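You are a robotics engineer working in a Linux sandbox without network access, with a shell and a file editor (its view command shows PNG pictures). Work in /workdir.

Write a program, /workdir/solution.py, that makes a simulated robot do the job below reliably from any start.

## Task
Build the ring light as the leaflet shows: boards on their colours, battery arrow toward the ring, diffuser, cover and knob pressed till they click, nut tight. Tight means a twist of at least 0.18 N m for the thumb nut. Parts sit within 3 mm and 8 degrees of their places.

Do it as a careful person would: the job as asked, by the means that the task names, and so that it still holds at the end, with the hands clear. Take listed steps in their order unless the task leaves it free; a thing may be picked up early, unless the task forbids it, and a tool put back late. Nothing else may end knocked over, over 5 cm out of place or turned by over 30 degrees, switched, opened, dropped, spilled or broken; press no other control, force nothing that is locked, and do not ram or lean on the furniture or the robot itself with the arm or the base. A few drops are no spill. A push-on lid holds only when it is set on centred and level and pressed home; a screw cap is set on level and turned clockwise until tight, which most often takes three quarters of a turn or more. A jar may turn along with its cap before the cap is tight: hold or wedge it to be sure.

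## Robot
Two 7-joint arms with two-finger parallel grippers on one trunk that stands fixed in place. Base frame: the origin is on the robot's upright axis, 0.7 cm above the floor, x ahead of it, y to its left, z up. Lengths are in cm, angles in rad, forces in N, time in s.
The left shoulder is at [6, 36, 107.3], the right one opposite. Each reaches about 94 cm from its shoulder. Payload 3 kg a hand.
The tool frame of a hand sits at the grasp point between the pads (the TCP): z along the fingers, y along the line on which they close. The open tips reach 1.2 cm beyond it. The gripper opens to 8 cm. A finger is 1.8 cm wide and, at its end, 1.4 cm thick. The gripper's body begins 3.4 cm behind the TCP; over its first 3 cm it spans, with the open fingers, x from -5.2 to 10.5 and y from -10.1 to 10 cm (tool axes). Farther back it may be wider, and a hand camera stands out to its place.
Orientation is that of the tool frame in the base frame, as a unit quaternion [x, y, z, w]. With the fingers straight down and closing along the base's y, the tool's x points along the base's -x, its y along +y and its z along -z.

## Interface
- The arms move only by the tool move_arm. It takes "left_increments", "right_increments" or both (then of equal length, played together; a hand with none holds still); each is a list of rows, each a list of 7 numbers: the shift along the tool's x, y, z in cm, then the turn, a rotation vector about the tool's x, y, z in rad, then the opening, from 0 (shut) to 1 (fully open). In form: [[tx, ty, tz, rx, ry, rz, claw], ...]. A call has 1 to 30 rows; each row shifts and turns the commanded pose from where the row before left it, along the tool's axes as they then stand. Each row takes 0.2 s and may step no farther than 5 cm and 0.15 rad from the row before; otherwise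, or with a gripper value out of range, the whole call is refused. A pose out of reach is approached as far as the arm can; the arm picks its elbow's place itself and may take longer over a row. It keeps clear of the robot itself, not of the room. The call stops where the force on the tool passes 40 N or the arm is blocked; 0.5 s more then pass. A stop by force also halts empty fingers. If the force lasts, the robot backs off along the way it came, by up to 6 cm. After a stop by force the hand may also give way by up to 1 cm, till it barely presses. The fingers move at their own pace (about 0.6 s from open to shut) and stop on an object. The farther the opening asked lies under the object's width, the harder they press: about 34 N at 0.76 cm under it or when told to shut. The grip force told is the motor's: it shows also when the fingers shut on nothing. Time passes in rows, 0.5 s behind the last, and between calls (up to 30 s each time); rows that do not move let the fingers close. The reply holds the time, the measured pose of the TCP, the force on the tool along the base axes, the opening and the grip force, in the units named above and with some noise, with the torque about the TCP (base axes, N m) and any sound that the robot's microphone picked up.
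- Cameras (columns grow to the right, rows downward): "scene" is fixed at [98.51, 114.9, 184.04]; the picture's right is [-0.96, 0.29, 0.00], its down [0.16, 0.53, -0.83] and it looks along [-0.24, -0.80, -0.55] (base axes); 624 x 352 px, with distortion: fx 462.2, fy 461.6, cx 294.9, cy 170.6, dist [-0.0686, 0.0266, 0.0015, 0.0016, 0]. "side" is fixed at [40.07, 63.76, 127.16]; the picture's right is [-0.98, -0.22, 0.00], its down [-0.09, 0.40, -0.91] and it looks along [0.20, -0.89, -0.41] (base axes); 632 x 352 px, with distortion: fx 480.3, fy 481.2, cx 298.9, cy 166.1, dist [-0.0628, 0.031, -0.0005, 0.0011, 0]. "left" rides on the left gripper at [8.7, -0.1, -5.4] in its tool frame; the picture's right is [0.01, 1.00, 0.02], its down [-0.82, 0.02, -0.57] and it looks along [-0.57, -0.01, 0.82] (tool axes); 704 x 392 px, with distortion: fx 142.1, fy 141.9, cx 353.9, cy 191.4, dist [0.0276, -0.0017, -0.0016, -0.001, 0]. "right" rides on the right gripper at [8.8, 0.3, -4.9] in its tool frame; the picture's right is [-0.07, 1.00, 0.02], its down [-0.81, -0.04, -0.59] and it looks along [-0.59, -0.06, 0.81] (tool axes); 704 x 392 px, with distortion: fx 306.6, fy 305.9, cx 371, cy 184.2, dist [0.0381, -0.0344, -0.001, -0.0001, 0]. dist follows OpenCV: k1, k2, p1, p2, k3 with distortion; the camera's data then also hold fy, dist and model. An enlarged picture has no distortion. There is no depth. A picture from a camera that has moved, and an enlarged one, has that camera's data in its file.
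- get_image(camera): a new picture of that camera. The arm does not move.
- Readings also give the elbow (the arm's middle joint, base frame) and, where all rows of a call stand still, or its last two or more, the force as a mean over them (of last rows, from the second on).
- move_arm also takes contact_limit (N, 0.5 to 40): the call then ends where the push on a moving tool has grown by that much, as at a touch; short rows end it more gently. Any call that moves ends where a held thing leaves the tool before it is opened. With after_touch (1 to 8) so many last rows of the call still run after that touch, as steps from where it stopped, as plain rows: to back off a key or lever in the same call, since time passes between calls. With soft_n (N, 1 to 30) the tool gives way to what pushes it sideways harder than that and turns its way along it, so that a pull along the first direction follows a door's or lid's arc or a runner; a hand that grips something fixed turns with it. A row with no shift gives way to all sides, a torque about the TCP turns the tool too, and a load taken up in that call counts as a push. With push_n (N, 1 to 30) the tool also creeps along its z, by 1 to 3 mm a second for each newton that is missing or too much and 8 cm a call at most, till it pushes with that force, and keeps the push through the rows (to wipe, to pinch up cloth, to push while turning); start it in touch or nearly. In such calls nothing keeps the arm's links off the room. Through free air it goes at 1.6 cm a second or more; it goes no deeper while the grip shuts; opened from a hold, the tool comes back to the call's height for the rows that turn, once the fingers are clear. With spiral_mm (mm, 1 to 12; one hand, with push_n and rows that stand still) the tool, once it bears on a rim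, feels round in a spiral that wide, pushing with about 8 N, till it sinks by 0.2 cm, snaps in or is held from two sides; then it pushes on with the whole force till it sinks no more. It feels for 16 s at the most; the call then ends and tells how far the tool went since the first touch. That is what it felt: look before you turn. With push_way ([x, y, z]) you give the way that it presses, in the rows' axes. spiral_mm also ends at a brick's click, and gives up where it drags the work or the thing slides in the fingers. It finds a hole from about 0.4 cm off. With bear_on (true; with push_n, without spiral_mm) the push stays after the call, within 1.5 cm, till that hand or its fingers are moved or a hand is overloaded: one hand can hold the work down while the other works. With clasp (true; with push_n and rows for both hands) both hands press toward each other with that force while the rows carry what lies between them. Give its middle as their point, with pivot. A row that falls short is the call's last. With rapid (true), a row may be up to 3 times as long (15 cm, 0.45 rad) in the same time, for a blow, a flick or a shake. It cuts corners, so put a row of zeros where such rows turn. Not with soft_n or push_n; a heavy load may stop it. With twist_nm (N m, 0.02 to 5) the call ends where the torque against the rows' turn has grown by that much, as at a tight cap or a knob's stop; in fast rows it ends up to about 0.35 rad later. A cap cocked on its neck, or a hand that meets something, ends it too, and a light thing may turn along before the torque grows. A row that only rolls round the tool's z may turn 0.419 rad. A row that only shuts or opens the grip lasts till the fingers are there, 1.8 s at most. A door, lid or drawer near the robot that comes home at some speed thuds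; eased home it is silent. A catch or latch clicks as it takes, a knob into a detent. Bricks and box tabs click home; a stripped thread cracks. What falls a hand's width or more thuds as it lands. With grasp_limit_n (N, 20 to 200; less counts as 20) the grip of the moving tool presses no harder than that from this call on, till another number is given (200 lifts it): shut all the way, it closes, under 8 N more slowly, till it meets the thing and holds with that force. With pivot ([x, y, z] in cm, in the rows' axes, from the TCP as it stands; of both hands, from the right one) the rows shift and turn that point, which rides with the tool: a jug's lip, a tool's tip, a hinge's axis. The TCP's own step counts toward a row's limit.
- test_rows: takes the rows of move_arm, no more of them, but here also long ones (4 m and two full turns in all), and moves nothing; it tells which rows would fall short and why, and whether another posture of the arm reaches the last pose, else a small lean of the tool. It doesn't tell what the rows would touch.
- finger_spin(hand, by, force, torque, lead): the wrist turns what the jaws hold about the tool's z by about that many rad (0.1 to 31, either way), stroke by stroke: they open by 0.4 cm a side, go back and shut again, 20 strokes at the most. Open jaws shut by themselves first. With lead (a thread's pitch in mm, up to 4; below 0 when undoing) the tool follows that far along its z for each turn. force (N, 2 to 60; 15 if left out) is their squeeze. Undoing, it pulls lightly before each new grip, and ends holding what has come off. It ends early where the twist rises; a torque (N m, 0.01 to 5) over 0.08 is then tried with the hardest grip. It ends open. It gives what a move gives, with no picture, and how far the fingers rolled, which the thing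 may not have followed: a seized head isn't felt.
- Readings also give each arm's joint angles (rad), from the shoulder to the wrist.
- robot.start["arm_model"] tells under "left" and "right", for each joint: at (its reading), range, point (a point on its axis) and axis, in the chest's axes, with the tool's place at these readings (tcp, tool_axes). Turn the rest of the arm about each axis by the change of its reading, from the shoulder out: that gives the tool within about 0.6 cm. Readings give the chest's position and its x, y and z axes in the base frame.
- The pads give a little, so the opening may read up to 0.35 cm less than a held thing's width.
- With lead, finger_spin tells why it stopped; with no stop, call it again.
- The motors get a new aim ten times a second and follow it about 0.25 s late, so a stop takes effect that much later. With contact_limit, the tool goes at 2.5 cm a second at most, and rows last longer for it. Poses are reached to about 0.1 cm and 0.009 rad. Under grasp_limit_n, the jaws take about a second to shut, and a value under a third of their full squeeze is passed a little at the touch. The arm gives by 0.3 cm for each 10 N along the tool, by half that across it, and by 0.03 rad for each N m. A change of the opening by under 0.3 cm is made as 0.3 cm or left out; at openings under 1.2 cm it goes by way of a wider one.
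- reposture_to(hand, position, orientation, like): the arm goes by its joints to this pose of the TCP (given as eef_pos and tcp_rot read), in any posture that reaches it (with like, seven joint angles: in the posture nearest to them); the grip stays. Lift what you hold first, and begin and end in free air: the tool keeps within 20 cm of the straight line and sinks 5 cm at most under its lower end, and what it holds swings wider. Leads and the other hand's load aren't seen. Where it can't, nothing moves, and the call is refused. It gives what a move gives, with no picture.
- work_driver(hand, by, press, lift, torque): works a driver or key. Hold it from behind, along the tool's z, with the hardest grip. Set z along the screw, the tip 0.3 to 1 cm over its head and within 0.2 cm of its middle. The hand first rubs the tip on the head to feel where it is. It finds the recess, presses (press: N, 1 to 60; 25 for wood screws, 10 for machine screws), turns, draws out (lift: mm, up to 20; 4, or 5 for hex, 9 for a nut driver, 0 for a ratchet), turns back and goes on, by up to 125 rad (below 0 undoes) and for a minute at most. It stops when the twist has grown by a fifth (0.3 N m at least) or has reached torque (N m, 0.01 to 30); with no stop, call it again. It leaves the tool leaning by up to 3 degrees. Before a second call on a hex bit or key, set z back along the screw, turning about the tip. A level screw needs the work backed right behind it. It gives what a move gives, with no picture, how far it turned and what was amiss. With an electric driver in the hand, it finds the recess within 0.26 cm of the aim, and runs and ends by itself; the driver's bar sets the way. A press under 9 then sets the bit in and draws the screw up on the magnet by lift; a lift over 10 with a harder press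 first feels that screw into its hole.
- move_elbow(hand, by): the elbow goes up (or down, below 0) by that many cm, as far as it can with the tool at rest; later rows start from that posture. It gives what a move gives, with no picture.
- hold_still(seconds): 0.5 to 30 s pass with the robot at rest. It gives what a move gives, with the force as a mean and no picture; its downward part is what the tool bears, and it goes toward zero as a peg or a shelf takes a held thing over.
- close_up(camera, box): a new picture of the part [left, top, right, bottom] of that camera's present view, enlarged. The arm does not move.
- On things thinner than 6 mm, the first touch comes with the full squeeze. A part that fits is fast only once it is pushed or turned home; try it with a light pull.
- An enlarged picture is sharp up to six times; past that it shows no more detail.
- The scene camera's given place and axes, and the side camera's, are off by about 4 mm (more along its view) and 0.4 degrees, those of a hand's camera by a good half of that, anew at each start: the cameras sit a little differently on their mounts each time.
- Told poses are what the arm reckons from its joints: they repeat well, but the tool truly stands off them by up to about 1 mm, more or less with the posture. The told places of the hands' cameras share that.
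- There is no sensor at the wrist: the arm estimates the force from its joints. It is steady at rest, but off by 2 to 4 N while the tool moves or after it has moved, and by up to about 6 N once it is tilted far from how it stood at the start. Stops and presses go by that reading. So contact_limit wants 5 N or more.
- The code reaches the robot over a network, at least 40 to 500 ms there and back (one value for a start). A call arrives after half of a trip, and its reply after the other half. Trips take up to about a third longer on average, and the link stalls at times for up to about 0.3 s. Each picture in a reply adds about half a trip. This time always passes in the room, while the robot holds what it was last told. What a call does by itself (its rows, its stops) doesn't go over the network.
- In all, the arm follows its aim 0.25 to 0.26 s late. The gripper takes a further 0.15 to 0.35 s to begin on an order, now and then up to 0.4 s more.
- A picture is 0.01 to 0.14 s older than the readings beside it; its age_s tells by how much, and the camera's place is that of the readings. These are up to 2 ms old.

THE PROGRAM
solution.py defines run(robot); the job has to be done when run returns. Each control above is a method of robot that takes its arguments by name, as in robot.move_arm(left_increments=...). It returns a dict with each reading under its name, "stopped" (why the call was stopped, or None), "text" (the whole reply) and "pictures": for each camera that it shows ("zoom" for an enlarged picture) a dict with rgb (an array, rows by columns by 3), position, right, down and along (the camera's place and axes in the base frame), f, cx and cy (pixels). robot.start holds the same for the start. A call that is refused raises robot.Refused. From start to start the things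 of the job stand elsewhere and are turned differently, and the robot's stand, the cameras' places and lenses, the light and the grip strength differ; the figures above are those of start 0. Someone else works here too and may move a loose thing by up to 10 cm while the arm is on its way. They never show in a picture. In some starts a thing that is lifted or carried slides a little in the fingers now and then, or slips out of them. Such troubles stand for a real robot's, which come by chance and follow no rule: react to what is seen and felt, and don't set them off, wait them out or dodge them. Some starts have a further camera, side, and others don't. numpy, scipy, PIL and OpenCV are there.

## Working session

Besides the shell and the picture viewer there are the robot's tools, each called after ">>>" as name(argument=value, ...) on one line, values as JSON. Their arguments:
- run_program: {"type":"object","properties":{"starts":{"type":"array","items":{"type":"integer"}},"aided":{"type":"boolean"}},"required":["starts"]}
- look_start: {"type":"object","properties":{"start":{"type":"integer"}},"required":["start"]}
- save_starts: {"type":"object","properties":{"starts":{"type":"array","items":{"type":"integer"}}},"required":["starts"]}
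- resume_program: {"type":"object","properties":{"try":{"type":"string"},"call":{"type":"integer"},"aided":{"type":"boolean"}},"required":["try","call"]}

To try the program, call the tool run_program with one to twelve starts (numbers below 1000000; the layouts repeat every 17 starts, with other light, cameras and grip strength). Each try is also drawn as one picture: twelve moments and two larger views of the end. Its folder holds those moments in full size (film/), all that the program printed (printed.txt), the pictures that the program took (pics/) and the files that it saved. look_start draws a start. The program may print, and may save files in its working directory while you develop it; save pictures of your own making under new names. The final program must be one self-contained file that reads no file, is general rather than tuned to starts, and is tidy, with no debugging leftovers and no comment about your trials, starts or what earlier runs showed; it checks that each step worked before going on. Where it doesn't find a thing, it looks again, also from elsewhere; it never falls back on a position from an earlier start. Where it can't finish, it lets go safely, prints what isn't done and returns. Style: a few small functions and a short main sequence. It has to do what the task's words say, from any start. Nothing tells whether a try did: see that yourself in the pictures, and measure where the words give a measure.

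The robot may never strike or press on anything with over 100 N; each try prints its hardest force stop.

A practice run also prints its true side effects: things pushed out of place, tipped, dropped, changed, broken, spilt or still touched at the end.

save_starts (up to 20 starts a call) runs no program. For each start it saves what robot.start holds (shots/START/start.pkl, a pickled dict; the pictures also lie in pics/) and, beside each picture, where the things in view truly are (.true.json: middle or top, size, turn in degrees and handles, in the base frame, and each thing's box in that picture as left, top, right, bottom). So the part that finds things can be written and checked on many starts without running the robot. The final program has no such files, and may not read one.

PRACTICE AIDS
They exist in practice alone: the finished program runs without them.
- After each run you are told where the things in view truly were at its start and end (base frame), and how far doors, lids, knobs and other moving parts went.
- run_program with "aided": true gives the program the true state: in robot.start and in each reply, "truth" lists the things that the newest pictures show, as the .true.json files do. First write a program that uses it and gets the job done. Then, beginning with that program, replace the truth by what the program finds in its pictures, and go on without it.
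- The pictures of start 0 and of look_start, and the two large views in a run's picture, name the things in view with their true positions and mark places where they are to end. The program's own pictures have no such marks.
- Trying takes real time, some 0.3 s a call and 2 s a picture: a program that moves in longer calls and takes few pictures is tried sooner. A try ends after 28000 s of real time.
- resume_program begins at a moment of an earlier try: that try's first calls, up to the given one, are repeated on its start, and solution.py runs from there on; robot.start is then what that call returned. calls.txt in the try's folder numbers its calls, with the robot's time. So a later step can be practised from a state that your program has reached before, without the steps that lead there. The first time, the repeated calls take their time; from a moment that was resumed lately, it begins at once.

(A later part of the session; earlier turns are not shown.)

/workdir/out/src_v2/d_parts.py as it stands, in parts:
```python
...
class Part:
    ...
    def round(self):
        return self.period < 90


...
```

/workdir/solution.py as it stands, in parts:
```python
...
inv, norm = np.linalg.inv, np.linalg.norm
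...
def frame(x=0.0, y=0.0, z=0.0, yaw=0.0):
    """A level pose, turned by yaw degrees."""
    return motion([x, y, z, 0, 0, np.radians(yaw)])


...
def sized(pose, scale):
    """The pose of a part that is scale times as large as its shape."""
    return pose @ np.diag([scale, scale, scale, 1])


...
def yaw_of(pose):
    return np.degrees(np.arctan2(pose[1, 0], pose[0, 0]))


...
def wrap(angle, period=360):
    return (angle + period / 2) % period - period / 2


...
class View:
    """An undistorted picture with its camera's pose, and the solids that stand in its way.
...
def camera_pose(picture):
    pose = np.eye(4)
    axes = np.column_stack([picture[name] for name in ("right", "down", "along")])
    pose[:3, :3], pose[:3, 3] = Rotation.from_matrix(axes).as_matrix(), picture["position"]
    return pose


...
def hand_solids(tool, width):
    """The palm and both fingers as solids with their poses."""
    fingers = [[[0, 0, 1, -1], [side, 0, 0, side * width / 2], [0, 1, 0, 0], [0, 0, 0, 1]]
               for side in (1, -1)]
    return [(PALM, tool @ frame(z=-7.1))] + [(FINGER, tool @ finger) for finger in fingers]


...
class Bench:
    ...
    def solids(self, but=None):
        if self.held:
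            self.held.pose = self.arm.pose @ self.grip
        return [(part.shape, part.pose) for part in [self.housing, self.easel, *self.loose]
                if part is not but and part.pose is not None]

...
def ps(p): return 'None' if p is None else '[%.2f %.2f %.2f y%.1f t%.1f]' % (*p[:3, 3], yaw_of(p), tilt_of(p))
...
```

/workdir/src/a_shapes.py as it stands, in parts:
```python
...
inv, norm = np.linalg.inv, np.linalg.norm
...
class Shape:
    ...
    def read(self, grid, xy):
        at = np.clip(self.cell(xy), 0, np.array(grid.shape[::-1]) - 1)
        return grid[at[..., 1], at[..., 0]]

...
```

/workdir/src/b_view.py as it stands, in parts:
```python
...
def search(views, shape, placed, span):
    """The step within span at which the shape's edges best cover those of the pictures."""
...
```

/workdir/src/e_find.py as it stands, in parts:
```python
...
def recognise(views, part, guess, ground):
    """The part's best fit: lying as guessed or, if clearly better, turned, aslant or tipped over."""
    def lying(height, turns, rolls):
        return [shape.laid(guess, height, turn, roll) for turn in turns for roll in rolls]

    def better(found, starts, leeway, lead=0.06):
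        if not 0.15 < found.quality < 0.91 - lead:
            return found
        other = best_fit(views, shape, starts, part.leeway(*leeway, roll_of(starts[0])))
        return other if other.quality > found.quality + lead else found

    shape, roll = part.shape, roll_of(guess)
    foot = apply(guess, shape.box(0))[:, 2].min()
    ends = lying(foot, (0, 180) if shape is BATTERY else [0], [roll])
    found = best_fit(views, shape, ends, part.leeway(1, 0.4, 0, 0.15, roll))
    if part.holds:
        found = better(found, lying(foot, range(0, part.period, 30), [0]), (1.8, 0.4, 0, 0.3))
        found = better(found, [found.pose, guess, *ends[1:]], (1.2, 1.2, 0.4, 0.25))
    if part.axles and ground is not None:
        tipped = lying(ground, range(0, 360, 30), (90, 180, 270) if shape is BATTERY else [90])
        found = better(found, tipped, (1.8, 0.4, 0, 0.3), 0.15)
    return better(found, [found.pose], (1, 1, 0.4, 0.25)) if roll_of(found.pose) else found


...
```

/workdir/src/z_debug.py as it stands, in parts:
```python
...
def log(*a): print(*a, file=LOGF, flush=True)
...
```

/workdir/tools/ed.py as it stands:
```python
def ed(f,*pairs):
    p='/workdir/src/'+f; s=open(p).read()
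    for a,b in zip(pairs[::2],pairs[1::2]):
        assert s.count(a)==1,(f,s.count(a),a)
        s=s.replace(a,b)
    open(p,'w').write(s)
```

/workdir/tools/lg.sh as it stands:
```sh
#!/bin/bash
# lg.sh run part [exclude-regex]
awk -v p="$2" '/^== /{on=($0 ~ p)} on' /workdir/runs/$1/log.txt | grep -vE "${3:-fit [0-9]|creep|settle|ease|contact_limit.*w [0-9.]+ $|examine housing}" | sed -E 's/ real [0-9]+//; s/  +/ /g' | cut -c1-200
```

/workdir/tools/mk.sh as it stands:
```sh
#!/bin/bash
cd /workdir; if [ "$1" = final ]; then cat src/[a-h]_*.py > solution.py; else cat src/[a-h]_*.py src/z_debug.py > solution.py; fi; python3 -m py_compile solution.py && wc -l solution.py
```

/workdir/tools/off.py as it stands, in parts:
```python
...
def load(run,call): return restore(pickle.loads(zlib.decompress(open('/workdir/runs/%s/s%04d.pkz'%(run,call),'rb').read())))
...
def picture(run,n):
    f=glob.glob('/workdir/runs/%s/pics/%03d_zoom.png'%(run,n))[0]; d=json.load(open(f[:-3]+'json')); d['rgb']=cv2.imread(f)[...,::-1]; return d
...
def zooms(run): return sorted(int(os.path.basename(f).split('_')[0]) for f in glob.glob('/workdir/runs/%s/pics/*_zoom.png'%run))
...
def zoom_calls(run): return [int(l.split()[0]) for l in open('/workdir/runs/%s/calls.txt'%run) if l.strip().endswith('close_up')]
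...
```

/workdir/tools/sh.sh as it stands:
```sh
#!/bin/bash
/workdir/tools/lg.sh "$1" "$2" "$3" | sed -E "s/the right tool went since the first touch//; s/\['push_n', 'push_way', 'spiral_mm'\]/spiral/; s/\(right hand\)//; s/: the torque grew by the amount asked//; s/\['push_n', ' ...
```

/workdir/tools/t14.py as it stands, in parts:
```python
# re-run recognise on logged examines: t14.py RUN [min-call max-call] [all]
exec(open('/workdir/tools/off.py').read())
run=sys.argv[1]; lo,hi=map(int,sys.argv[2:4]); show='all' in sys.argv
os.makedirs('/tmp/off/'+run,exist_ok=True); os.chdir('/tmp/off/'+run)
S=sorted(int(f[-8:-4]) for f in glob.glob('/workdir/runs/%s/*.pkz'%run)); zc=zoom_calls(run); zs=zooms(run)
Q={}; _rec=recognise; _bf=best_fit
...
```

>>> run_program(starts=[201,310,198,314,315,316,318,319,321,322,326], aided=true)

```text
start 201: the program ran to its end; ended at 1534 s after 955 calls; force stops 0; side effects: none; picture: runs/033_start201/film.png
truly, at the start (base frame, cm): ring light housing middle [73.5, -21.3, 77.5], turned -82.0 degrees; yellow light board middle [85.9, -51.4, 76.7], turned -86.0 degrees; blue light board middle [78.7, -51.5, 76.7], turned 92.0 degrees; yellow light board middle [62.5, -54.4, 76.7], turned 93.0 degrees; blue light board middle [69.3, -55.0, 76.7], turned -92.0 degrees; battery pack middle [61.3, -40.3, 76.9], turned -36.0 degrees; phone cradle middle [59.8, -6.7, 77.8], turned 77.0 degrees; battery cover middle [83.8, -33.4, 77.1], turned -85.0 degrees; diffuser ring middle [74.6, 10.4, 77.0], turned -2.0 degrees; thumb nut middle [61.6, -28.5, 76.6], turned -115.0 degrees; dimmer knob middle [84.7, -40.7, 76.7], turned -43.0 degrees; pair of orange shorts middle [68.1, 44.3, 94.9], its own corners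 (two of the hem, then the upper outer ends) [[63.9, 45.2, 91.7], [64.7, 33.3, 91.7], [75.5, 32.6, 92.0], [77.7, 46.7, 91.8]], the middle of its top edge [70.5, 36.6, 91.7], 18% lying open
truly, at the end (base frame, cm): ring light housing middle [73.4, -21.2, 77.5], turned -79.0 degrees; yellow light board middle [79.1, -14.0, 77.7], turned -78.0 degrees; blue light board middle [73.6, -22.4, 77.7], turned -169.0 degrees; yellow light board middle [65.3, -16.9, 77.7], turned 101.0 degrees; blue light board middle [70.8, -8.6, 77.7], turned 12.0 degrees; battery pack middle [75.1, -29.5, 77.9], turned -79.0 degrees; phone cradle middle [72.2, -15.5, 79.1], turned 102.0 degrees; battery cover middle [75.0, -29.5, 78.0], turned -79.0 degrees; diffuser ring middle [72.2, -15.5, 77.9], turned -5.0 degrees; thumb nut middle [72.2, -15.5, 78.7], turned 25.0 degrees; dimmer knob middle [76.1, -34.8, 78.0], turned 49.0 degrees; pair of orange shorts middle [68.1, 44.3, 94.9], its own corners (two of the hem, then the upper outer ends) [[63.9, 45.2, 91.7], [64.7, 33.3, 91.7], [75.5, 32.6, 92.0], [77.7, 46.7, 91.8]], the middle of its top edge [70.5, 36.6, 91.7], 18% lying open
battery: stopped in row 13 (right hand): the held thing left the tool; the commanded pose is now the measured one
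The ring light is built.

start 310: the program ran to its end; ended at 1526 s after 1051 calls; force stops 0; side effects: none; picture: runs/033_start310/film.png
truly, at the start (base frame, cm): ring light housing middle [72.0, -26.3, 76.3], turned -85.0 degrees; yellow light board middle [65.6, -56.7, 75.6], turned 118.0 degrees; blue light board middle [58.3, -56.8, 75.6], turned -37.0 degrees; yellow light board middle [72.9, -57.0, 75.6], turned 92.0 degrees; blue light board middle [82.0, -57.3, 75.6], turned 79.0 degrees; battery pack middle [60.4, -42.8, 75.8], turned -153.0 degrees; phone cradle middle [60.1, -10.1, 76.7], turned 179.0 degrees; battery cover middle [81.9, -39.7, 76.0], turned 69.0 degrees; diffuser ring middle [74.1, 4.6, 75.8], turned -10.0 degrees; thumb nut middle [59.8, -32.6, 75.5], turned 180.0 degrees; dimmer knob middle [82.0, -47.3, 75.5], turned -103.0 degrees; pair of orange shorts middle [72.6, 40.2, 93.7], its own corners (two of the hem, then the upper outer ends) [[68.5, 41.4, 90.5], [68.4, 29.5, 90.5], [79.2, 28.0, 90.8], [82.4, 41.9, 90.6]], the middle of its top edge [74.5, 32.4, 90.5], 18% lying open
truly, at the end (base frame, cm): ring light housing middle [72.3, -26.3, 76.3], turned -81.0 degrees; yellow light board middle [78.5, -19.2, 76.5], turned -81.0 degrees; blue light board middle [70.3, -13.1, 76.5], turned 10.0 degrees; yellow light board middle [64.2, -21.4, 76.5], turned 99.0 degrees; blue light board middle [72.4, -27.4, 76.5], turned -171.0 degrees; battery pack middle [73.7, -34.8, 76.7], turned -81.0 degrees; phone cradle middle [71.4, -20.3, 78.0], turned 103.0 degrees; battery cover middle [73.7, -34.8, 76.9], turned 99.0 degrees; diffuser ring middle [71.4, -20.3, 76.8], turned -1.0 degrees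; thumb nut middle [71.4, -20.3, 77.6], turned -18.0 degrees; dimmer knob middle [74.5, -40.4, 76.9], turned -50.0 degrees; pair of orange shorts middle [72.6, 40.2, 93.7], its own corners (two of the hem, then the upper outer ends) [[68.5, 41.4, 90.5], [68.4, 29.5, 90.5], [79.2, 28.0, 90.8], [82.4, 41.9, 90.6]], the middle of its top edge [74.5, 32.4, 90.5], 18% lying open
The ring light is built.

start 198: the program ran to its end; ended at 1469 s after 1022 calls; force stops 0; side effects: none; picture: runs/033_start198/film.png
truly, at the start (base frame, cm): ring light housing middle [73.7, -20.7, 77.0], turned -101.0 degrees; yellow light board middle [68.8, -53.8, 76.2], turned 93.0 degrees; blue light board middle [61.3, -53.6, 76.2], turned 96.0 degrees; yellow light board middle [76.7, -53.6, 76.2], turned 76.0 degrees; blue light board middle [85.0, -51.2, 76.2], turned 133.0 degrees; battery pack middle [62.4, -37.2, 76.4], turned -128.0 degrees; phone cradle middle [61.7, -1.9, 77.3], turned -15.0 degrees; battery cover middle [84.2, -35.7, 76.6], turned 96.0 degrees; diffuser ring middle [75.2, 10.4, 76.5], turned 137.0 degrees; thumb nut middle [62.6, -26.2, 76.1], turned 38.0 degrees; dimmer knob middle [83.5, -42.4, 76.2], turned -25.0 degrees; green backdrop board middle [82.4, -20.5, 75.0], turned -91.0 degrees; ring light leaflet middle [98.1, -20.6, 88.5], turned -91.0 degrees; pair of orange shorts middle [71.7, 44.3, 94.4], its own corners (two of the hem, then the upper outer ends) [[67.6, 45.4, 91.2], [67.8, 33.5, 91.2], [78.6, 32.3, 91.5], [81.4, 46.4, 91.3]], the middle of its top edge [73.8, 36.6, 91.2], 18% lying open
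truly, at the end (base frame, cm): ring light housing middle [73.5, -21.0, 77.0], turned -101.0 degrees; yellow light board middle [81.5, -16.4, 77.2], turned -100.0 degrees; blue light board middle [73.4, -22.2, 77.2], turned 170.0 degrees; yellow light board middle [67.6, -13.9, 77.2], turned 80.0 degrees; blue light board middle [75.9, -8.2, 77.2], turned -11.0 degrees; battery pack middle [72.0, -29.3, 77.4], turned -101.0 degrees; phone cradle middle [74.6, -15.2, 78.6], turned -97.0 degrees; battery cover middle [72.0, -29.3, 77.6], turned 79.0 degrees; diffuser ring middle [74.6, -15.2, 77.4], turned 141.0 degrees; thumb nut middle [74.6, -15.2, 78.2], turned -58.0 degrees; dimmer knob middle [71.0, -34.7, 77.5], turned 25.0 degrees; pair of orange shorts middle [71.7, 44.3, 94.4], its own corners (two of the hem, then the upper outer ends) [[67.6, 45.4, 91.2], [67.8, 33.5, 91.2], [78.6, 32.3, 91.5], [81.4, 46.4, 91.3]], the middle of its top edge [73.8, 36.6, 91.2], 18% lying open
cover: the cover is no longer where it was
The ring light is built.

start 314: the program ran to its end; ended at 1509 s after 955 calls; force stops 0; side effects: none; picture: runs/033_start314/film.png
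truly, at the start (base frame, cm): ring light housing middle [74.7, -20.7, 77.6], turned -73.0 degrees; yellow light board middle [63.8, -53.3, 76.8], turned 120.0 degrees; blue light board middle [89.3, -50.1, 76.8], turned 111.0 degrees; yellow light board middle [78.9, -50.9, 76.8], turned 116.0 degrees; blue light board middle [72.9, -51.4, 76.8], turned -89.0 degrees; battery pack middle [64.7, -35.1, 77.0], turned 178.0 degrees; phone cradle middle [61.2, -4.8, 77.9], turned 118.0 degrees; battery cover middle [85.6, -33.4, 77.2], turned 92.0 degrees; diffuser ring middle [75.0, 7.3, 77.1], turned 57.0 degrees; thumb nut middle [63.3, -27.9, 76.8], turned 44.0 degrees; dimmer knob middle [85.6, -39.0, 76.8], turned 58.0 degrees; green backdrop board middle [82.9, -18.6, 75.6], turned -87.0 degrees; ring light leaflet middle [98.6, -17.8, 89.0], turned -87.0 degrees; pair of orange shorts middle [68.1, 45.4, 95.0], its own corners (two of the hem, then the upper outer ends) [[63.8, 46.2, 91.8], [64.8, 34.3, 91.9], [75.7, 33.9, 92.2], [77.6, 48.1, 92.0]], the middle of its top edge [70.6, 37.8, 91.9], 18% lying open
truly, at the end (base frame, cm): ring light housing middle [74.9, -20.6, 77.6], turned -68.0 degrees; yellow light board middle [79.3, -12.5, 77.8], turned -69.0 degrees; blue light board middle [70.2, -8.5, 77.8], turned 21.0 degrees; yellow light board middle [66.2, -17.6, 77.8], turned 112.0 degrees; blue light board middle [75.3, -21.7, 77.8], turned -158.0 degrees; battery pack middle [78.1, -28.4, 78.0], turned -68.0 degrees; phone cradle middle [72.7, -15.1, 79.2], turned 112.0 degrees; battery cover middle [78.0, -28.4, 78.2], turned 112.0 degrees; diffuser ring middle [72.8, -15.1, 78.0], turned 68.0 degrees; thumb nut middle [72.8, -15.1,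 78.8], turned 171.0 degrees; dimmer knob middle [80.0, -33.5, 78.1], turned 165.0 degrees; pair of orange shorts middle [68.1, 45.4, 95.0], its own corners (two of the hem, then the upper outer ends) [[63.8, 46.2, 91.8], [64.8, 34.3, 91.9], [75.7, 33.9, 92.2], [77.6, 48.1, 92.0]], the middle of its top edge [70.6, 37.8, 91.9], 18% lying open
The ring light is built.

start 315: the program ran to its end; ended at 1625 s after 1031 calls; force stops 0; side effects: none; picture: runs/033_start315/film.png
truly, at the start (base frame, cm): ring light housing middle [73.0, -17.3, 77.5], turned -82.0 degrees; yellow light board middle [85.2, -45.1, 76.7], turned 95.0 degrees; blue light board middle [61.6, -44.1, 76.7], turned 82.0 degrees; yellow light board middle [78.3, -44.6, 76.7], turned -110.0 degrees; blue light board middle [69.5, -48.4, 76.7], turned 65.0 degrees; battery pack middle [62.9, -29.0, 76.9], turned 158.0 degrees; phone cradle middle [59.9, -0.6, 77.8], turned -98.0 degrees; battery cover middle [84.3, -25.5, 77.1], turned -103.0 degrees; diffuser ring middle [75.1, 11.6, 76.9], turned 123.0 degrees; thumb nut middle [60.5, -20.9, 76.6], turned -61.0 degrees; dimmer knob middle [84.4, -35.5, 76.6], turned 25.0 degrees
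truly, at the end (base frame, cm): ring light housing middle [72.9, -17.3, 77.5], turned -82.0 degrees; yellow light board middle [64.7, -12.3, 77.7], turned 99.0 degrees; blue light board middle [71.0, -3.9, 77.7], turned 8.0 degrees; yellow light board middle [79.3, -10.1, 77.7], turned -81.0 degrees; blue light board middle [73.1, -18.5, 77.7], turned -171.0 degrees; battery pack middle [74.2, -26.1, 77.9], turned -82.0 degrees; phone cradle middle [72.0, -11.2, 79.2], turned -82.0 degrees; battery cover middle [74.2, -26.1, 78.1], turned -82.0 degrees; diffuser ring middle [72.0, -11.2, 77.9], turned 121.0 degrees; thumb nut middle [72.0, -11.2, 78.8], turned -106.0 degrees; dimmer knob middle [75.0, -31.8, 78.0], turned 110.0 degrees; pair of orange shorts middle [66.2, 49.3, 94.9], its own corners (two of the hem, then the upper outer ends) [[61.9, 50.1, 91.7], [63.1, 38.2, 91.7], [73.9, 37.8, 92.0], [75.7, 52.1, 91.8]], the middle of its top edge [68.8, 41.7, 91.7], 18% lying open
blue board: the blue board is no longer where it was
The ring light is built.

start 316: the program ran to its end; ended at 1411 s after 1058 calls; force stops 0; side effects: none; picture: runs/033_start316/film.png
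truly, at the start (base frame, cm): ring light housing middle [74.6, -14.7, 77.9], turned -76.0 degrees; yellow light board middle [62.6, -44.3, 77.1], turned 86.0 degrees; blue light board middle [72.6, -43.6, 77.1], turned -78.0 degrees; yellow light board middle [88.2, -40.9, 77.1], turned 118.0 degrees; blue light board middle [81.6, -42.7, 77.1], turned -43.0 degrees; battery pack middle [66.8, -27.8, 77.3], turned 51.0 degrees; phone cradle middle [58.9, 0.7, 78.2], turned -160.0 degrees; battery cover middle [85.8, -23.7, 77.5], turned 86.0 degrees; diffuser ring middle [72.6, 15.2, 77.4], turned -35.0 degrees; thumb nut middle [63.1, -19.0, 77.0], turned -106.0 degrees; dimmer knob middle [86.7, -31.5, 77.1], turned 59.0 degrees
truly, at the end (base frame, cm): ring light housing middle [74.3, -14.8, 77.9], turned -75.0 degrees; yellow light board middle [65.9, -10.8, 78.1], turned 104.0 degrees; blue light board middle [71.0, -2.0, 78.1], turned 15.0 degrees; yellow light board middle [79.8, -7.2, 78.1], turned -76.0 degrees; blue light board middle [74.6, -15.8, 78.1], turned -165.0 degrees; battery pack middle [76.5, -23.0, 78.3], turned -75.0 degrees; phone cradle middle [72.9, -9.0, 79.5], turned 104.0 degrees; battery cover middle [76.5, -23.1, 78.5], turned 105.0 degrees; diffuser ring middle [72.8, -9.0, 78.3], turned -35.0 degrees; thumb nut middle [72.8, -9.0, 79.1], turned 85.0 degrees; dimmer knob middle [77.9, -28.5, 78.4], turned 157.0 degrees; pair of orange shorts middle [62.6, 52.7, 95.3], its own corners (two of the hem, then the upper outer ends) [[58.3, 53.2, 92.1], [60.3, 41.4, 92.1], [71.1, 41.8, 92.4], [71.9, 56.1, 92.2]], the middle of its top edge [65.7, 45.3, 92.1], 18% lying open
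blue board: the blue board has slipped
The ring light is built.

start 318: the program ran to its end; ended at 1442 s after 996 calls; force stops 0; side effects: none; picture: runs/033_start318/film.png
truly, at the start (base frame, cm): ring light housing middle [76.9, -21.7, 77.4], turned -81.0 degrees; yellow light board middle [70.6, -53.4, 76.7], turned -125.0 degrees; blue light board middle [61.3, -55.0, 76.7], turned 78.0 degrees; yellow light board middle [77.8, -56.1, 76.7], turned -131.0 degrees; blue light board middle [87.8, -53.5, 76.7], turned -92.0 degrees; battery pack middle [62.8, -39.1, 76.8], turned 56.0 degrees; phone cradle middle [61.7, -6.5, 77.7], turned 91.0 degrees; battery cover middle [86.6, -34.5, 77.0], turned 91.0 degrees; diffuser ring middle [75.7, 8.8, 76.9], turned -54.0 degrees; thumb nut middle [59.8, -27.5, 76.6], turned -13.0 degrees; dimmer knob middle [85.7, -44.5, 76.6], turned 131.0 degrees
truly, at the end (base frame, cm): ring light housing middle [77.5, -21.6, 77.4], turned -72.0 degrees; yellow light board middle [82.3, -13.9, 77.6], turned -71.0 degrees; blue light board middle [77.9, -22.7, 77.6], turned -161.0 degrees; yellow light board middle [69.0, -18.3, 77.6], turned 109.0 degrees; blue light board middle [73.5, -9.4, 77.6], turned 19.0 degrees; battery pack middle [80.2, -29.5, 77.8], turned -71.0 degrees; phone cradle middle [75.7, -16.0, 79.0], turned 109.0 degrees; battery cover middle [80.2, -29.6, 78.0], turned 108.0 degrees; diffuser ring middle [75.7, -16.1, 77.8], turned -46.0 degrees; thumb nut middle [75.7, -16.1, 78.6], turned -65.0 degrees; dimmer knob middle [81.9, -34.8, 77.9], turned 99.0 degrees; pair of orange shorts middle [71.4, 43.4, 94.9], its own corners (two of the hem, then the upper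 outer ends) [[67.2, 44.4, 91.7], [67.7, 32.5, 91.7], [78.6, 31.5, 92.0], [81.1, 45.6, 91.8]], the middle of its top edge [73.7, 35.7, 91.7], 18% lying open
The ring light is built.

start 319: the program ran to its end; ended at 1457 s after 1004 calls; force stops 0; side effects: none; picture: runs/033_start319/film.png
truly, at the start (base frame, cm): ring light housing middle [74.6, -22.6, 76.3], turned -88.0 degrees; yellow light board middle [70.0, -53.0, 75.5], turned -64.0 degrees; blue light board middle [86.9, -53.3, 75.5], turned 123.0 degrees; yellow light board middle [62.1, -54.9, 75.5], turned -84.0 degrees; blue light board middle [77.9, -54.0, 75.5], turned 82.0 degrees; battery pack middle [64.3, -34.8, 75.7], turned 51.0 degrees; phone cradle middle [61.3, -2.6, 76.7], turned 145.0 degrees; battery cover middle [85.3, -34.1, 75.9], turned 94.0 degrees; diffuser ring middle [75.2, 10.9, 75.7], turned 108.0 degrees; thumb nut middle [62.2, -28.3, 75.4], turned 128.0 degrees; dimmer knob middle [85.3, -43.1, 75.4], turned 136.0 degrees
truly, at the end (base frame, cm): ring light housing middle [75.3, -22.6, 76.3], turned -82.0 degrees; yellow light board middle [82.2, -15.0, 76.5], turned -82.0 degrees; blue light board middle [73.2, -8.1, 76.5], turned 8.0 degrees; yellow light board middle [66.5, -17.1, 76.5], turned 97.0 degrees; blue light board middle [75.4, -23.9, 76.5], turned -172.0 degrees; battery pack middle [76.6, -31.9, 76.7], turned -82.0 degrees; phone cradle middle [74.4, -16.0, 78.1], turned 98.0 degrees; battery cover middle [76.5, -32.0, 76.9], turned 98.0 degrees; diffuser ring middle [74.4, -16.0, 76.8], turned 107.0 degrees; thumb nut middle [74.4, -16.0, 77.7], turned 23.0 degrees; dimmer knob middle [77.4, -38.2, 76.9],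 turned -156.0 degrees; pair of orange shorts middle [69.2, 44.8, 93.5], its own corners (two of the hem, then the upper outer ends) [[65.0, 45.7, 90.3], [65.7, 33.8, 90.3], [76.6, 33.0, 90.6], [78.8, 47.2, 90.4]], the middle of its top edge [71.6, 37.1, 90.3], 18% lying open
The ring light is built.

start 321: the program ran to its end; ended at 1462 s after 949 calls; force stops 0; side effects: none; picture: runs/033_start321/film.png
truly, at the start (base frame, cm): ring light housing middle [74.7, -25.8, 78.0], turned -78.0 degrees; yellow light board middle [63.3, -52.5, 77.2], turned 83.0 degrees; blue light board middle [88.7, -54.0, 77.2], turned 132.0 degrees; yellow light board middle [69.8, -53.7, 77.2], turned -95.0 degrees; blue light board middle [80.2, -53.1, 77.2], turned -75.0 degrees; battery pack middle [62.8, -35.8, 77.4], turned 45.0 degrees; phone cradle middle [61.3, -3.1, 78.4], turned 172.0 degrees; battery cover middle [87.1, -33.9, 77.6], turned 91.0 degrees; diffuser ring middle [77.1, 7.1, 77.4], turned -137.0 degrees; thumb nut middle [61.0, -30.0, 77.1], turned 162.0 degrees; dimmer knob middle [85.8, -43.5, 77.1], turned -138.0 degrees
truly, at the end (base frame, cm): ring light housing middle [74.7, -25.7, 78.0], turned -78.0 degrees; yellow light board middle [65.7, -21.0, 78.2], turned 103.0 degrees; blue light board middle [74.9, -27.0, 78.2], turned -168.0 degrees; yellow light board middle [81.0, -17.6, 78.2], turned -77.0 degrees; blue light board middle [71.6, -11.6, 78.2], turned 12.0 degrees; battery pack middle [76.8, -34.8, 78.4], turned -78.0 degrees; phone cradle middle [73.3, -19.3, 79.8], turned 103.0 degrees; battery cover middle [76.8, -34.9, 78.7], turned -78.0 degrees; diffuser ring middle [73.3, -19.3, 78.5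], turned -140.0 degrees; thumb nut middle [73.3, -19.3, 79.4], turned -64.0 degrees; dimmer knob middle [78.1, -40.9, 78.6], turned -65.0 degrees; pair of orange shorts middle [71.2, 43.8, 95.3], its own corners (two of the hem, then the upper outer ends) [[67.0, 44.8, 92.1], [67.6, 32.9, 92.1], [78.5, 32.0, 92.4], [80.8, 46.1, 92.2]], the middle of its top edge [73.5, 36.1, 92.1], 18% lying open
The ring light is built.

start 322: the program ran to its end; ended at 1408 s after 937 calls; force stops 0; side effects: none; picture: runs/033_start322/film.png
truly, at the start (base frame, cm): ring light housing middle [74.2, -20.8, 76.1], turned -96.0 degrees; yellow light board middle [87.5, -53.5, 75.3], turned 78.0 degrees; blue light board middle [63.3, -53.9, 75.3], turned -57.0 degrees; yellow light board middle [71.0, -53.1, 75.3], turned -84.0 degrees; blue light board middle [78.7, -51.3, 75.3], turned -97.0 degrees; battery pack middle [61.7, -38.2, 75.5], turned 26.0 degrees; phone cradle middle [59.4, -4.9, 76.4], turned -114.0 degrees; battery cover middle [84.2, -34.3, 75.7], turned 76.0 degrees; diffuser ring middle [72.7, 10.5, 75.6], turned -62.0 degrees; thumb nut middle [59.0, -25.4, 75.2], turned -10.0 degrees; dimmer knob middle [87.8, -39.9, 75.3], turned 48.0 degrees; pair of orange shorts middle [68.3, 45.1, 93.5], its own corners (two of the hem, then the upper outer ends) [[64.1, 46.0, 90.3], [64.9, 34.0, 90.3], [75.8, 33.4, 90.6], [77.9, 47.6, 90.4]], the middle of its top edge [70.8, 37.4, 90.3], 18% lying open
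truly, at the end (base frame, cm): ring light housing middle [74.1, -20.7, 76.1], turned -95.0 degrees; yellow light board middle [67.2, -14.0, 76.3], turned 85.0 degrees; blue light board middle [73.9, -21.9, 76.3], turned 175.0 degrees; yellow light board middle [81.9, -15.3, 76.3], turned -95.0 degrees; blue light board middle [75.3, -7.3, 76.3], turned -5.0 degrees; battery pack middle [73.2, -29.4, 76.5], turned -95.0 degrees; phone cradle middle [74.6, -14.6, 77.8], turned -95.0 degrees; battery cover middle [73.2, -29.4, 76.7], turned 85.0 degrees; diffuser ring middle [74.6, -14.6, 76.6], turned -67.0 degrees; thumb nut middle [74.6, -14.6, 77.4], turned 131.0 degrees; dimmer knob middle [72.7, -35.1, 76.7], turned 133.0 degrees; pair of orange shorts middle [68.3, 45.1, 93.5], its own corners (two of the hem, then the upper outer ends) [[64.1, 46.0, 90.3], [64.9, 34.0, 90.3], [75.8, 33.4, 90.6], [77.9, 47.6, 90.4]], the middle of its top edge [70.8, 37.4, 90.3], 18% lying open
truly, parts that move: top sink unit drawer slides from 0 (shut) to 475 (open) mm: 0 at the start, 0 to 0 on the way, 0 at the end
The ring light is built.

start 326: the program ran to its end; ended at 1466 s after 1023 calls; force stops 0; side effects: none; picture: runs/033_start326/film.png
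truly, at the start (base frame, cm): ring light housing middle [71.3, -28.2, 76.2], turned -93.0 degrees; yellow light board middle [64.3, -57.2, 75.4], turned 92.0 degrees; blue light board middle [55.9, -54.7, 75.4], turned 107.0 degrees; yellow light board middle [82.5, -57.0, 75.4], turned -80.0 degrees; blue light board middle [71.4, -55.3, 75.4], turned 97.0 degrees; battery pack middle [57.2, -41.6, 75.6], turned 97.0 degrees; phone cradle middle [57.8, -8.6, 76.6], turned -149.0 degrees; battery cover middle [81.5, -38.7, 75.8], turned 87.0 degrees; diffuser ring middle [74.6, 4.1, 75.7], turned -64.0 degrees; thumb nut middle [55.9, -33.2, 75.3], turned -71.0 degrees; dimmer knob middle [82.7, -45.5, 75.3], turned -89.0 degrees; pair of orange shorts middle [71.7, 38.2, 93.4], its own corners (two of the hem, then the upper outer ends) [[67.6, 39.5, 90.2], [67.2, 27.6, 90.3], [78.0, 25.9, 90.6], [81.5, 39.8, 90.4]], the middle of its top edge [73.4, 30.4, 90.3], 18% lying open
truly, at the end (base frame, cm): ring light housing middle [71.4, -28.2, 76.2], turned -93.0 degrees; yellow light board middle [63.5, -21.0, 76.5], turned 87.0 degrees; blue light board middle [71.3, -29.5, 76.5], turned 177.0 degrees; yellow light board middle [79.8, -21.8, 76.5], turned -93.0 degrees; blue light board middle [72.1, -13.3, 76.5], turned -2.0 degrees; battery pack middle [70.9, -37.9, 76.7], turned -93.0 degrees; phone cradle middle [71.7, -21.4, 78.1], turned 88.0 degrees; battery cover middle [70.9, -37.9, 76.9], turned 87.0 degrees; diffuser ring middle [71.7, -21.4, 76.8], turned -68.0 degrees; thumb nut middle [71.7, -21.4, 77.7], turned -9.0 degrees; dimmer knob middle [70.6, -44.3, 76.9], turned -32.0 degrees; pair of orange shorts middle [71.7, 38.2, 93.4], its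 own corners (two of the hem, then the upper outer ends) [[67.6, 39.5, 90.2], [67.2, 27.6, 90.3], [78.0, 25.9, 90.6], [81.5, 39.8, 90.4]], the middle of its top edge [73.4, 30.4, 90.3], 18% lying open; green backdrop board middle [79.3, -26.0, 74.0], turned -93.0 degrees
truly, parts that move: top sink unit drawer slides from 0 (shut) to 475 (open) mm: 0 at the start, 0 to 0 on the way, 0 at the end
The ring light is built.
```

```bash
cd /workdir; cp -r src src_033; python3 - <<'E'
import glob,re,collections
import numpy as np
Q=collections.defaultdict(list); M=collections.defaultdict(list)
for f in sorted(glob.glob('runs/033_*/log.txt')):
    fits=[]; L=open(f).read().split('\n'); part=None; snaps=[]
    for l in L:
        if l.startswith('=='): part=l.split(' call')[0][3:]
        if 'heard' in l and l.startswith('    move'): snaps.append(part[:3]+':'+l.split('heard:')[1].strip()[:8])
        m=re.match(r'      fit \d+ examine x(\d+) dof(\d) q(\S+) n(\d+) \[(\S+) (\S+) (\S+)',l)
        if m: fits.append((int(m[2]),float(m[3]),np.array([float(m[5]),float(m[6])])))
        m=re.match(r'  examine ([a-z ]+) \[.*-> (\w+) (.*) call',l)
        if m:
            main=[x for x in fits if x[0]!=2]; marks=[x for x in fits if x[0]==2]
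            if m[2]=='True':
                Q[m[1]].append(max(x[1] for x in main))
                if marks:
                    at=np.array(list(map(float,m[3][1:].split()[:2]))); M[m[1]].append([x[1]-np.linalg.norm(x[2]-at) for x in marks])
            else: print(f[5:18],'missed',m[1],[x[1] for x in main])
            fits=[]
    tw=[re.search(r'tw (\S+) Mz (\S+)',l).groups() for l in L if 'twist_nm' in l]
    print(f[5:18],snaps,len(tw),tw[-5:],'spirals',sum('spiral_mm' in l for l in L))
for k,v in Q.items(): print(k,len(v),np.sort(v)[:4],np.median(v))
for k,v in M.items(): print(k,np.min(v,0).round(2),np.max(v,0).round(2))
E
```

```text
033_start198/ missed cover [0.29, 0.3, 0.39, 0.22]
033_start198/ ['dif:snap', 'cov:snap', 'kno:snap'] 18 [('23', '0.11'), ('105', '0.02'), ('131', '0.11'), ('131', '0.13'), ('111', '0.20')] spirals 0
033_start201/ missed battery [0.25, 0.32, 0.36, 0.39]
033_start201/ ['dif:snap', 'cov:snap', 'kno:snap'] 14 [('-100', '0.14'), ('112', '-0.30'), ('127', '-0.02'), ('131', '-0.04'), ('112', '0.27')] spirals 0
033_start310/ ['dif:snap', 'cov:snap', 'kno:snap'] 14 [('-85', '-0.17'), ('116', '-0.19'), ('118', '-0.08'), ('118', '-0.24'), ('111', '0.18')] spirals 1
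033_start314/ ['dif:snap', 'cov:snap', 'kno:snap'] 15 [('91', '0.25'), ('123', '0.17'), ('123', '0.22'), ('122', '0.17'), ('111', '0.37')] spirals 0
033_start315/ missed blue board [0.0]
033_start315/ ['dif:snap', 'cov:snap', 'kno:snap'] 16 [('-100', '0.11'), ('111', '0.15'), ('113', '-0.09'), ('134', '-0.06'), ('112', '0.30')] spirals 0
033_start316/ missed nut [0.07]
033_start316/ ['dif:snap', 'cov:snap', 'kno:snap'] 13 [('70', '-0.11'), ('122', '0.00'), ('122', '-0.06'), ('121', '-0.06'), ('112', '0.21')] spirals 0
033_start318/ ['dif:snap', 'cov:snap', 'kno:snap'] 12 [('-25', '0.12'), ('127', '-0.06'), ('128', '0.25'), ('127', '-0.06'), ('111', '0.18')] spirals 1
033_start319/ ['dif:snap', 'cov:snap', 'kno:snap'] 16 [('85', '-0.14'), ('122', '0.06'), ('130', '0.23'), ('127', '0.17'), ('111', '0.25')] spirals 0
033_start321/ ['dif:snap', 'cov:snap', 'kno:snap'] 14 [('49', '-0.35'), ('120', '-0.24'), ('132', '-0.30'), ('131', '0.13'), ('111', '0.02')] spirals 0
033_start322/ ['dif:snap', 'cov:snap', 'kno:snap'] 15 [('55', '-0.22'), ('132', '0.03'), ('121', '0.03'), ('121', '-0.17'), ('112', '0.28')] spirals 0
033_start326/ ['dif:snap', 'cov:snap', 'kno:snap'] 17 [('-8', '0.30'), ('128', '0.23'), ('127', '0.33'), ('127', '0.09'), ('124', '0.15')] spirals 0
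housing 284 [0.73 0.73 0.73 0.73] 0.85
yellow board 67 [0.87 0.9  0.91 0.92] 0.96
blue board 72 [0.89 0.9  0.9  0.9 ] 0.96
diffuser 22 [0.89 0.9  0.91 0.91] 0.945
battery 34 [0.71 0.8  0.8  0.82] 0.85
cover 34 [0.84 0.85 0.85 0.86] 0.91
cradle 22 [0.71 0.72 0.74 0.75] 0.785
nut 33 [0.8  0.8  0.81 0.81] 0.86
knob 22 [0.71 0.75 0.75 0.77] 0.825
battery [0.77 0.18 0.   0.  ] [0.98 0.24 0.   0.  ]
cover [0.   0.   0.03 0.03] [0.   0.   0.27 0.29]
nut [ 0.  0. -0. -0.] [0.   0.   0.06 0.06]
knob [0. 0. 0. 0.] [0.   0.   0.01 0.01]
```

```bash
cd /workdir && tools/sh.sh 033_start318 nut | grep -E "^    move|screw|ex " | cut -c1-200; tools/lg.sh 033_start318 nut | grep twist_nm | sed -E 's/.*(tw [^ ]+ Mz [^ ]+).*(\(.using.*)/\1 \2/' | cut -c1-120; grep -E "^==|examine housing" runs/033_start318/log.txt | sed -E 's/.*True//; s/ call.*//' | tr '\n' ' '
```

```text
 ex nut True [59.79 -27.49 75.87 y-0.0 t0.0]
 ex nut True [75.92 -16.01 78.28 y-7.5 t0.0]
 screw
 ex nut True [75.66 -16.06 77.81 y-164.0 t0.0]
tw -100 Mz 0.13 ('using', -82.0, 75.9) ('b nut', 98.0, 78.3)
tw -100 Mz -0.02 ('using', -82.0, 75.9) ('b nut', -142.0, 78.2)
tw -100 Mz 0.07 ('using', -82.0, 75.9) ('b nut', -23.0, 78.2)
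tw -100 Mz 0.01 ('using', -82.0, 75.9) ('b nut', 97.0, 78.1)
tw -100 Mz 0.06 ('using', -82.0, 75.9) ('b nut', -142.0, 78.1)
tw -100 Mz 0.06 ('using', -82.0, 75.9) ('b nut', -22.0, 78.0)
tw -100 Mz -0.06 ('using', -82.0, 75.9) ('b nut', 97.0, 77.9)
tw -25 Mz 0.12 ('using', -79.0, 75.9) ('b nut',
tw 127 Mz -0.06 ('using', -74.0, 75.9) ('b nut',
tw 128 Mz 0.25 ('using', -72.0, 75.9) ('b nut', -
tw 127 Mz -0.06 ('using', -72.0, 75.9) ('b nut', -
tw 111 Mz 0.18 ('using', -72.0, 75.9) ('b nut', -65.0, 77.9)
== yellow board  [75.92 -15.91 75.87 y-81.1 t0.0]  [75.93 -15.93 75.87 y-81.1 t0.0] == yellow board  [75.91 -15.91 75.87 y-81.1 t0.0]  [75.90 -15.92 75.87 y-81.0 t0.0] == blue board  [75.89 -15.92 75.87 y-81.0 t0.0]  [75.90 -15.93 75.87 y-81.0 t0.0] == blue board  [75.90 -15.93 75.87 y-81.0 t0.0]  [75.89 -15.93 75.87 y-80.9 t0.0] == yellow board  [75.90 -15.94 75.87 y-80.9 t0.0] == yellow board  [75.90 -15.95 75.87 y-80.9 t0.0] == blue board  [75.90 -15.94 75.87 y-80.9 t0.0] == blue board  [75.91 -15.94 75.87 y-80.9 t0.0] == diffuser  [75.91 -15.93 75.87 y-81.0 t0.0]  [75.97 -15.85 75.87 y-81.2 t0.0] == battery  [75.93 -15.86 75.87 y-81.0 t0.0]  [75.94 -15.87 75.87 y-81.2 t0.0] == cover  [75.94 -15.86 75.87 y-81.2 t0.0]  [75.93 -15.87 75.87 y-81.2 t0.0]  [75.93 -15.96 75.87 y-82.2 t0.0] == cradle  [75.91 -15.96 75.87 y-82.2 t0.0]  [75.91 -15.95 75.87 y-82.2 t0.0] == nut  [75.91 -15.98 75.87 y-82.2 t0.0]  [75.88 -16.00 75.87 y-82.1 t0.0] == knob  [75.63 -16.06 75.87 y-74.4 t0.0]  [75.65 -16.08 75.87 y-71.6 t0.0] 
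```

```bash
cd /workdir && python3 - <<'E'
import glob,re
for f in sorted(glob.glob('runs/033_*/log.txt')):
    o=[]
    for l in open(f):
        if 'twist_nm' in l:
            h=re.search(r"'using', (\S+),",l); n=re.search(r"'b nut', (\S+),",l)
            if h and n: o.append((float(n[1])-float(h[1]),float(h[1]),'S' if 'stopped' in l else '-'))
    print(f[5:18],[('%+d/%+d%s'%((o[-1][0]-a+180)%360-180,h-o[0][1],s)) for a,h,s in o[-6:]])
E
tools/sh.sh 033_start318 cover | grep -vE "^ +fit" | cut -c1-140 | head -70; awk '/^== knob/{f=1} f' runs/033_start318/log.txt | head -4
```

```text
033_start198/ ['-101/+0S', '-7/+0S', '+0/+0S', '+0/+0S', '+0/+0S', '+0/+0-']
033_start201/ ['+102/+0-', '-21/+1-', '-17/+1S', '-6/+1S', '-3/+3S', '+0/+3-']
033_start310/ ['+152/+0-', '-11/+0S', '-1/+3S', '-2/+4S', '-1/+5S', '+0/+5-']
033_start314/ ['-53/+0-', '-5/+0S', '-2/+2S', '-1/+4S', '+0/+4S', '+0/+4-']
033_start315/ ['+117/+0-', '-8/+0S', '+0/+0S', '+0/+0S', '+0/+0S', '+0/+0-']
033_start316/ ['-78/+0-', '-8/+0S', '+0/+0S', '+0/+0S', '+0/+0S', '+0/+0-']
033_start318/ ['-172/+0-', '-4/+3S', '-1/+8S', '-1/+10S', '+0/+10S', '+0/+10-']
033_start319/ ['-51/+0-', '-4/+0S', '-1/+0S', '-3/+5S', '-1/+6S', '+0/+6-']
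033_start321/ ['-80/+0-', '-6/+0S', '-1/+0S', '+0/+0S', '+0/+0S', '+0/+0-']
033_start322/ ['-63/+0S', '-1/+1S', '-8/+1S', '-7/+1S', '-7/+1S', '+0/+1-']
033_start326/ ['-124/+0-', '-1/+0S', '-1/+0S', '-1/+0S', '+0/+0S', '+0/+0S']
== cover
 ex cover True [86.54 -34.42 75.87 y90.5 t0.0]
 seat_taken None [6.25 8.24 -1.00 y171.6 t0.0]
 pick cover pitch -10 w 6.67 open 7.87 h 1.99 twist -46 stretch 69.0
 picked w 6.63 F 40
 set_down [80.00 -42.50 75.87 y45.5 t0.0]
 bear [6] 8 F [-2.3 -0.7 6.2] tcp [ 79.97 -42.44 77.86] tw -85 Mz 0.08 w 6.63 
 ex cover True [79.98 -42.58 75.87 y45.0 t0.0]
 seat_taken None [13.86 -0.09 -1.00 y126.2 t0.0]
 pick cover pitch -0 w 4.45 open 5.65 h 2.40 twist 5 stretch 66.0
 picked w 4.39 F 40
 set_in twist 49 stretch 64.1
 bear [8] 8 F [-1.8 -0.1 7.9] rel [0.03 -0.04 0.82 y-0.3 t0.4] 
 bear [8] 7 F [-2.3 0.3 8.3] rel [-0.01 0.03 0.83 y0.1 t0.2] 
 bear [8] 9 F [-0.1 1.6 6.7] rel [-0.11 0.02 0.81 y0.2 t0.1] 
 bear [8] 7 F [-1.5 -1.6 6.8] rel [-0.09 -0.11 0.84 y-0.2 t0.2] 
 bear [8] 8 F [-2.9 0.3 7.7] rel [0.03 -0.15 0.80 y-0.1 t0.2] 
 bear [8] 7 F [-3.2 1.9 7.1] rel [0.09 -0.11 0.81 y0.1 t0.0] 
 bear [8] 6 F [-1.6 1. 8.8] rel [0.08 -0.02 0.87 y0.1 t0.1] 
 bear [8] 9 F [1.9 0.2 6.6] rel [0.05 -0.03 0.85 y-0.3 t0.3] 
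 move spiral 1 F [-0.8 -2.6 2.5] rel [-0.13 0.27 0.11 y-0.5 t0.5] : [-0.34, -0.21, -0.71] | stopped in row 1 : it s
 bear [10] 3 F [-4.7 -3.1 10.1] rel [-0.14 0.24 0.10 y-0.5 t0.5] 
 ex cover True [77.87 -30.01 76.81 y97.9 t0.0]
 seat_taken 0 [0.02 0.03 0.01 y-179.9 t0.0]
 press
 bear [12] 3 F [-1.9 -1.4 10.7] tcp [ 77.95 -30. 80.41] tw -42 Mz 0.17 w 0.00 
 bear [18] 2 F [-3.4 -0.6 17.3] tcp [ 77.95 -29.99 80.39] tw -42 Mz 0.09 w 0.00 
 move 1 F [-9.7 -1.6 20.3] tcp [ 77.92 -29.99 80.29] tw -42 Mz 0.13 w 0.00 heard: snap
 bear [24] 3 F [-5.9 -1. 22.7] tcp [ 77.92 -29.99 80.29] tw -42 Mz 0.13 w 0.00 
 pressed 
== knob call 915 t=1332 real 2171
      fit 425 examine x1 dof4 q0.83 n2678 [75.63 -16.06 75.87 y-74.4 t0.0]
  examine housing [75.88 -16.00 75.87 y-82.1 t0.0] -> True [75.63 -16.06 75.87 y-74.4 t0.0] call 919 t=1340 real 2178
      fit 426 examine x1 dof3 q0.83 n425 [85.75 -44.40 75.78 y5.0 t0.0]
```

```bash
cd /workdir && PYTHONPATH=tools python3 - <<'E'
from ed import ed
ed('e_find.py','''    if part.holds:
        found = better(found, lying''','''    if abs(wrap(yaw_of(found.pose) - yaw_of(guess), 180)) > 4:
        found = better(found, [found.pose], (0.5, 0.4, 0, 0.2), 0)
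    if part.holds:
        found = better(found, lying''')
E
tools/mk.sh final; awk 'length>100{print FILENAME":"FNR": "length": "$0}' src/[a-h]_*.py; python3 -m pyflakes solution.py 2>&1 | head; python3 - <<'E'
import ast,re
s=open('/workdir/solution.py').read(); t=ast.parse(s)
names=set()
for n in ast.walk(t):
    if isinstance(n,(ast.FunctionDef,ast.ClassDef)): names.add(n.name)
    if isinstance(n,ast.Name) and isinstance(n.ctx,ast.Store): names.add(n.id)
    if isinstance(n,ast.alias): names.add(n.asname or n.name)
    if isinstance(n,ast.Attribute) and isinstance(n.ctx,ast.Store): names.add(n.attr)
print([n for n in names if len(re.findall(r'\b%s\b'%n,s))<2])
print(sorted([(n.end_lineno-n.lineno+1,n.name) for n in ast.walk(t) if isinstance(n,ast.FunctionDef)])[-10:])
E
cat > /tmp/t18.py <<'E'
exec(open('/workdir/tools/off.py').read())
run='033_start318'; c=919
S=sorted(int(f[-8:-4]) for f in glob.glob('/workdir/runs/%s/*.pkz'%run)); zc=zoom_calls(run); zs=zooms(run)
b=load(run,min(s for s in S if s>=c)); p=b.housing; i=zc.index(c); views=[]
for n in zs[i-1:i+1]:
    pic=picture(run,n); views.append(View(pic,b.mount,hand_solids(camera_pose(pic)@inv(b.arm.camera),8)+b.solids(p)))
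for y in (-72,-78,-82,-86,-90,-95,-100):
    f=recognise(views,p,sized(frame(75.88,-16,75.87,y),b.scale),b.level); print(y,round(f.quality,2),ps(f.pose))
E
python3 /tmp/t18.py
```

```text
1506 solution.py
src/a_shapes.py:158: 102:         return list(itertools.product(*zip([*self.low - margin, 0], [*self.high + margin, self.top])))
src/b_view.py:40: 102:             points = camera[:3, 3] + ways * (height - camera[2, 3]) / np.minimum(ways[..., 2:], -1e-3)
src/b_view.py:148: 102:             stiffness, pull = stiffness + slopes * weights @ slopes.T, pull + slopes * weights @ shift
src/c_arm.py:70: 101:         return motion([*self.read("eef_pos"), *Rotation.from_quat(self.read("tcp_rot")).as_rotvec()])
src/d_parts.py:84: 102:         brush = cv2.getStructuringElement(cv2.MORPH_ELLIPSE, (2 * round(margin / self.CELL) + 1,) * 2)
src/d_parts.py:111: 105:         lowest = np.array([pose[2, 3] + max(2, 0.7 * stride) - relief.gap(pose, cloud) for pose in path])
src/e_find.py:15: 101:         travel(bench, frame(*arm.shoulder, stand + bearing) @ hand(60 - 0.3 * pitch, 0, 5, 0, pitch))
src/e_find.py:75: 101:             part.pose = next((found.pose for found in fits if found.quality > 0.8 * SURE), part.pose)
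src/e_find.py:79: 101:     """The part's best fit: lying as guessed or, if clearly better, turned, aslant or tipped over."""
src/e_find.py:235: 103:         fits = [fit([view], HOUSING, housing.pose, rigid(housing.pose), span, slack) for view in views]
src/f_plan.py:98: 101:         """Where shut fingertips best bear on the part, and a free way to where it can be gripped."""
python3.13: No module named pyflakes
['run']
[(21, 'press'), (22, 'sightings'), (22, 'travel'), (24, 'pick'), (24, 'recognise'), (25, 'build_in'), (28, 'fit'), (28, 'kit'), (28, 'screw_tight'), (29, 'set_in')]
-72 0.93 [75.64 -16.06 75.87 y-71.3 t0.0]
-78 0.93 [75.64 -16.06 75.87 y-71.3 t0.0]
-82 0.93 [75.64 -16.06 75.87 y-71.3 t0.0]
-86 0.93 [75.64 -16.06 75.87 y-71.3 t0.0]
-90 0.93 [75.64 -16.06 75.87 y-71.3 t0.0]
-95 0.78 [75.64 -16.06 75.87 y-97.2 t0.0]
-100 0.79 [75.64 -16.06 75.87 y-97.9 t0.0]
```

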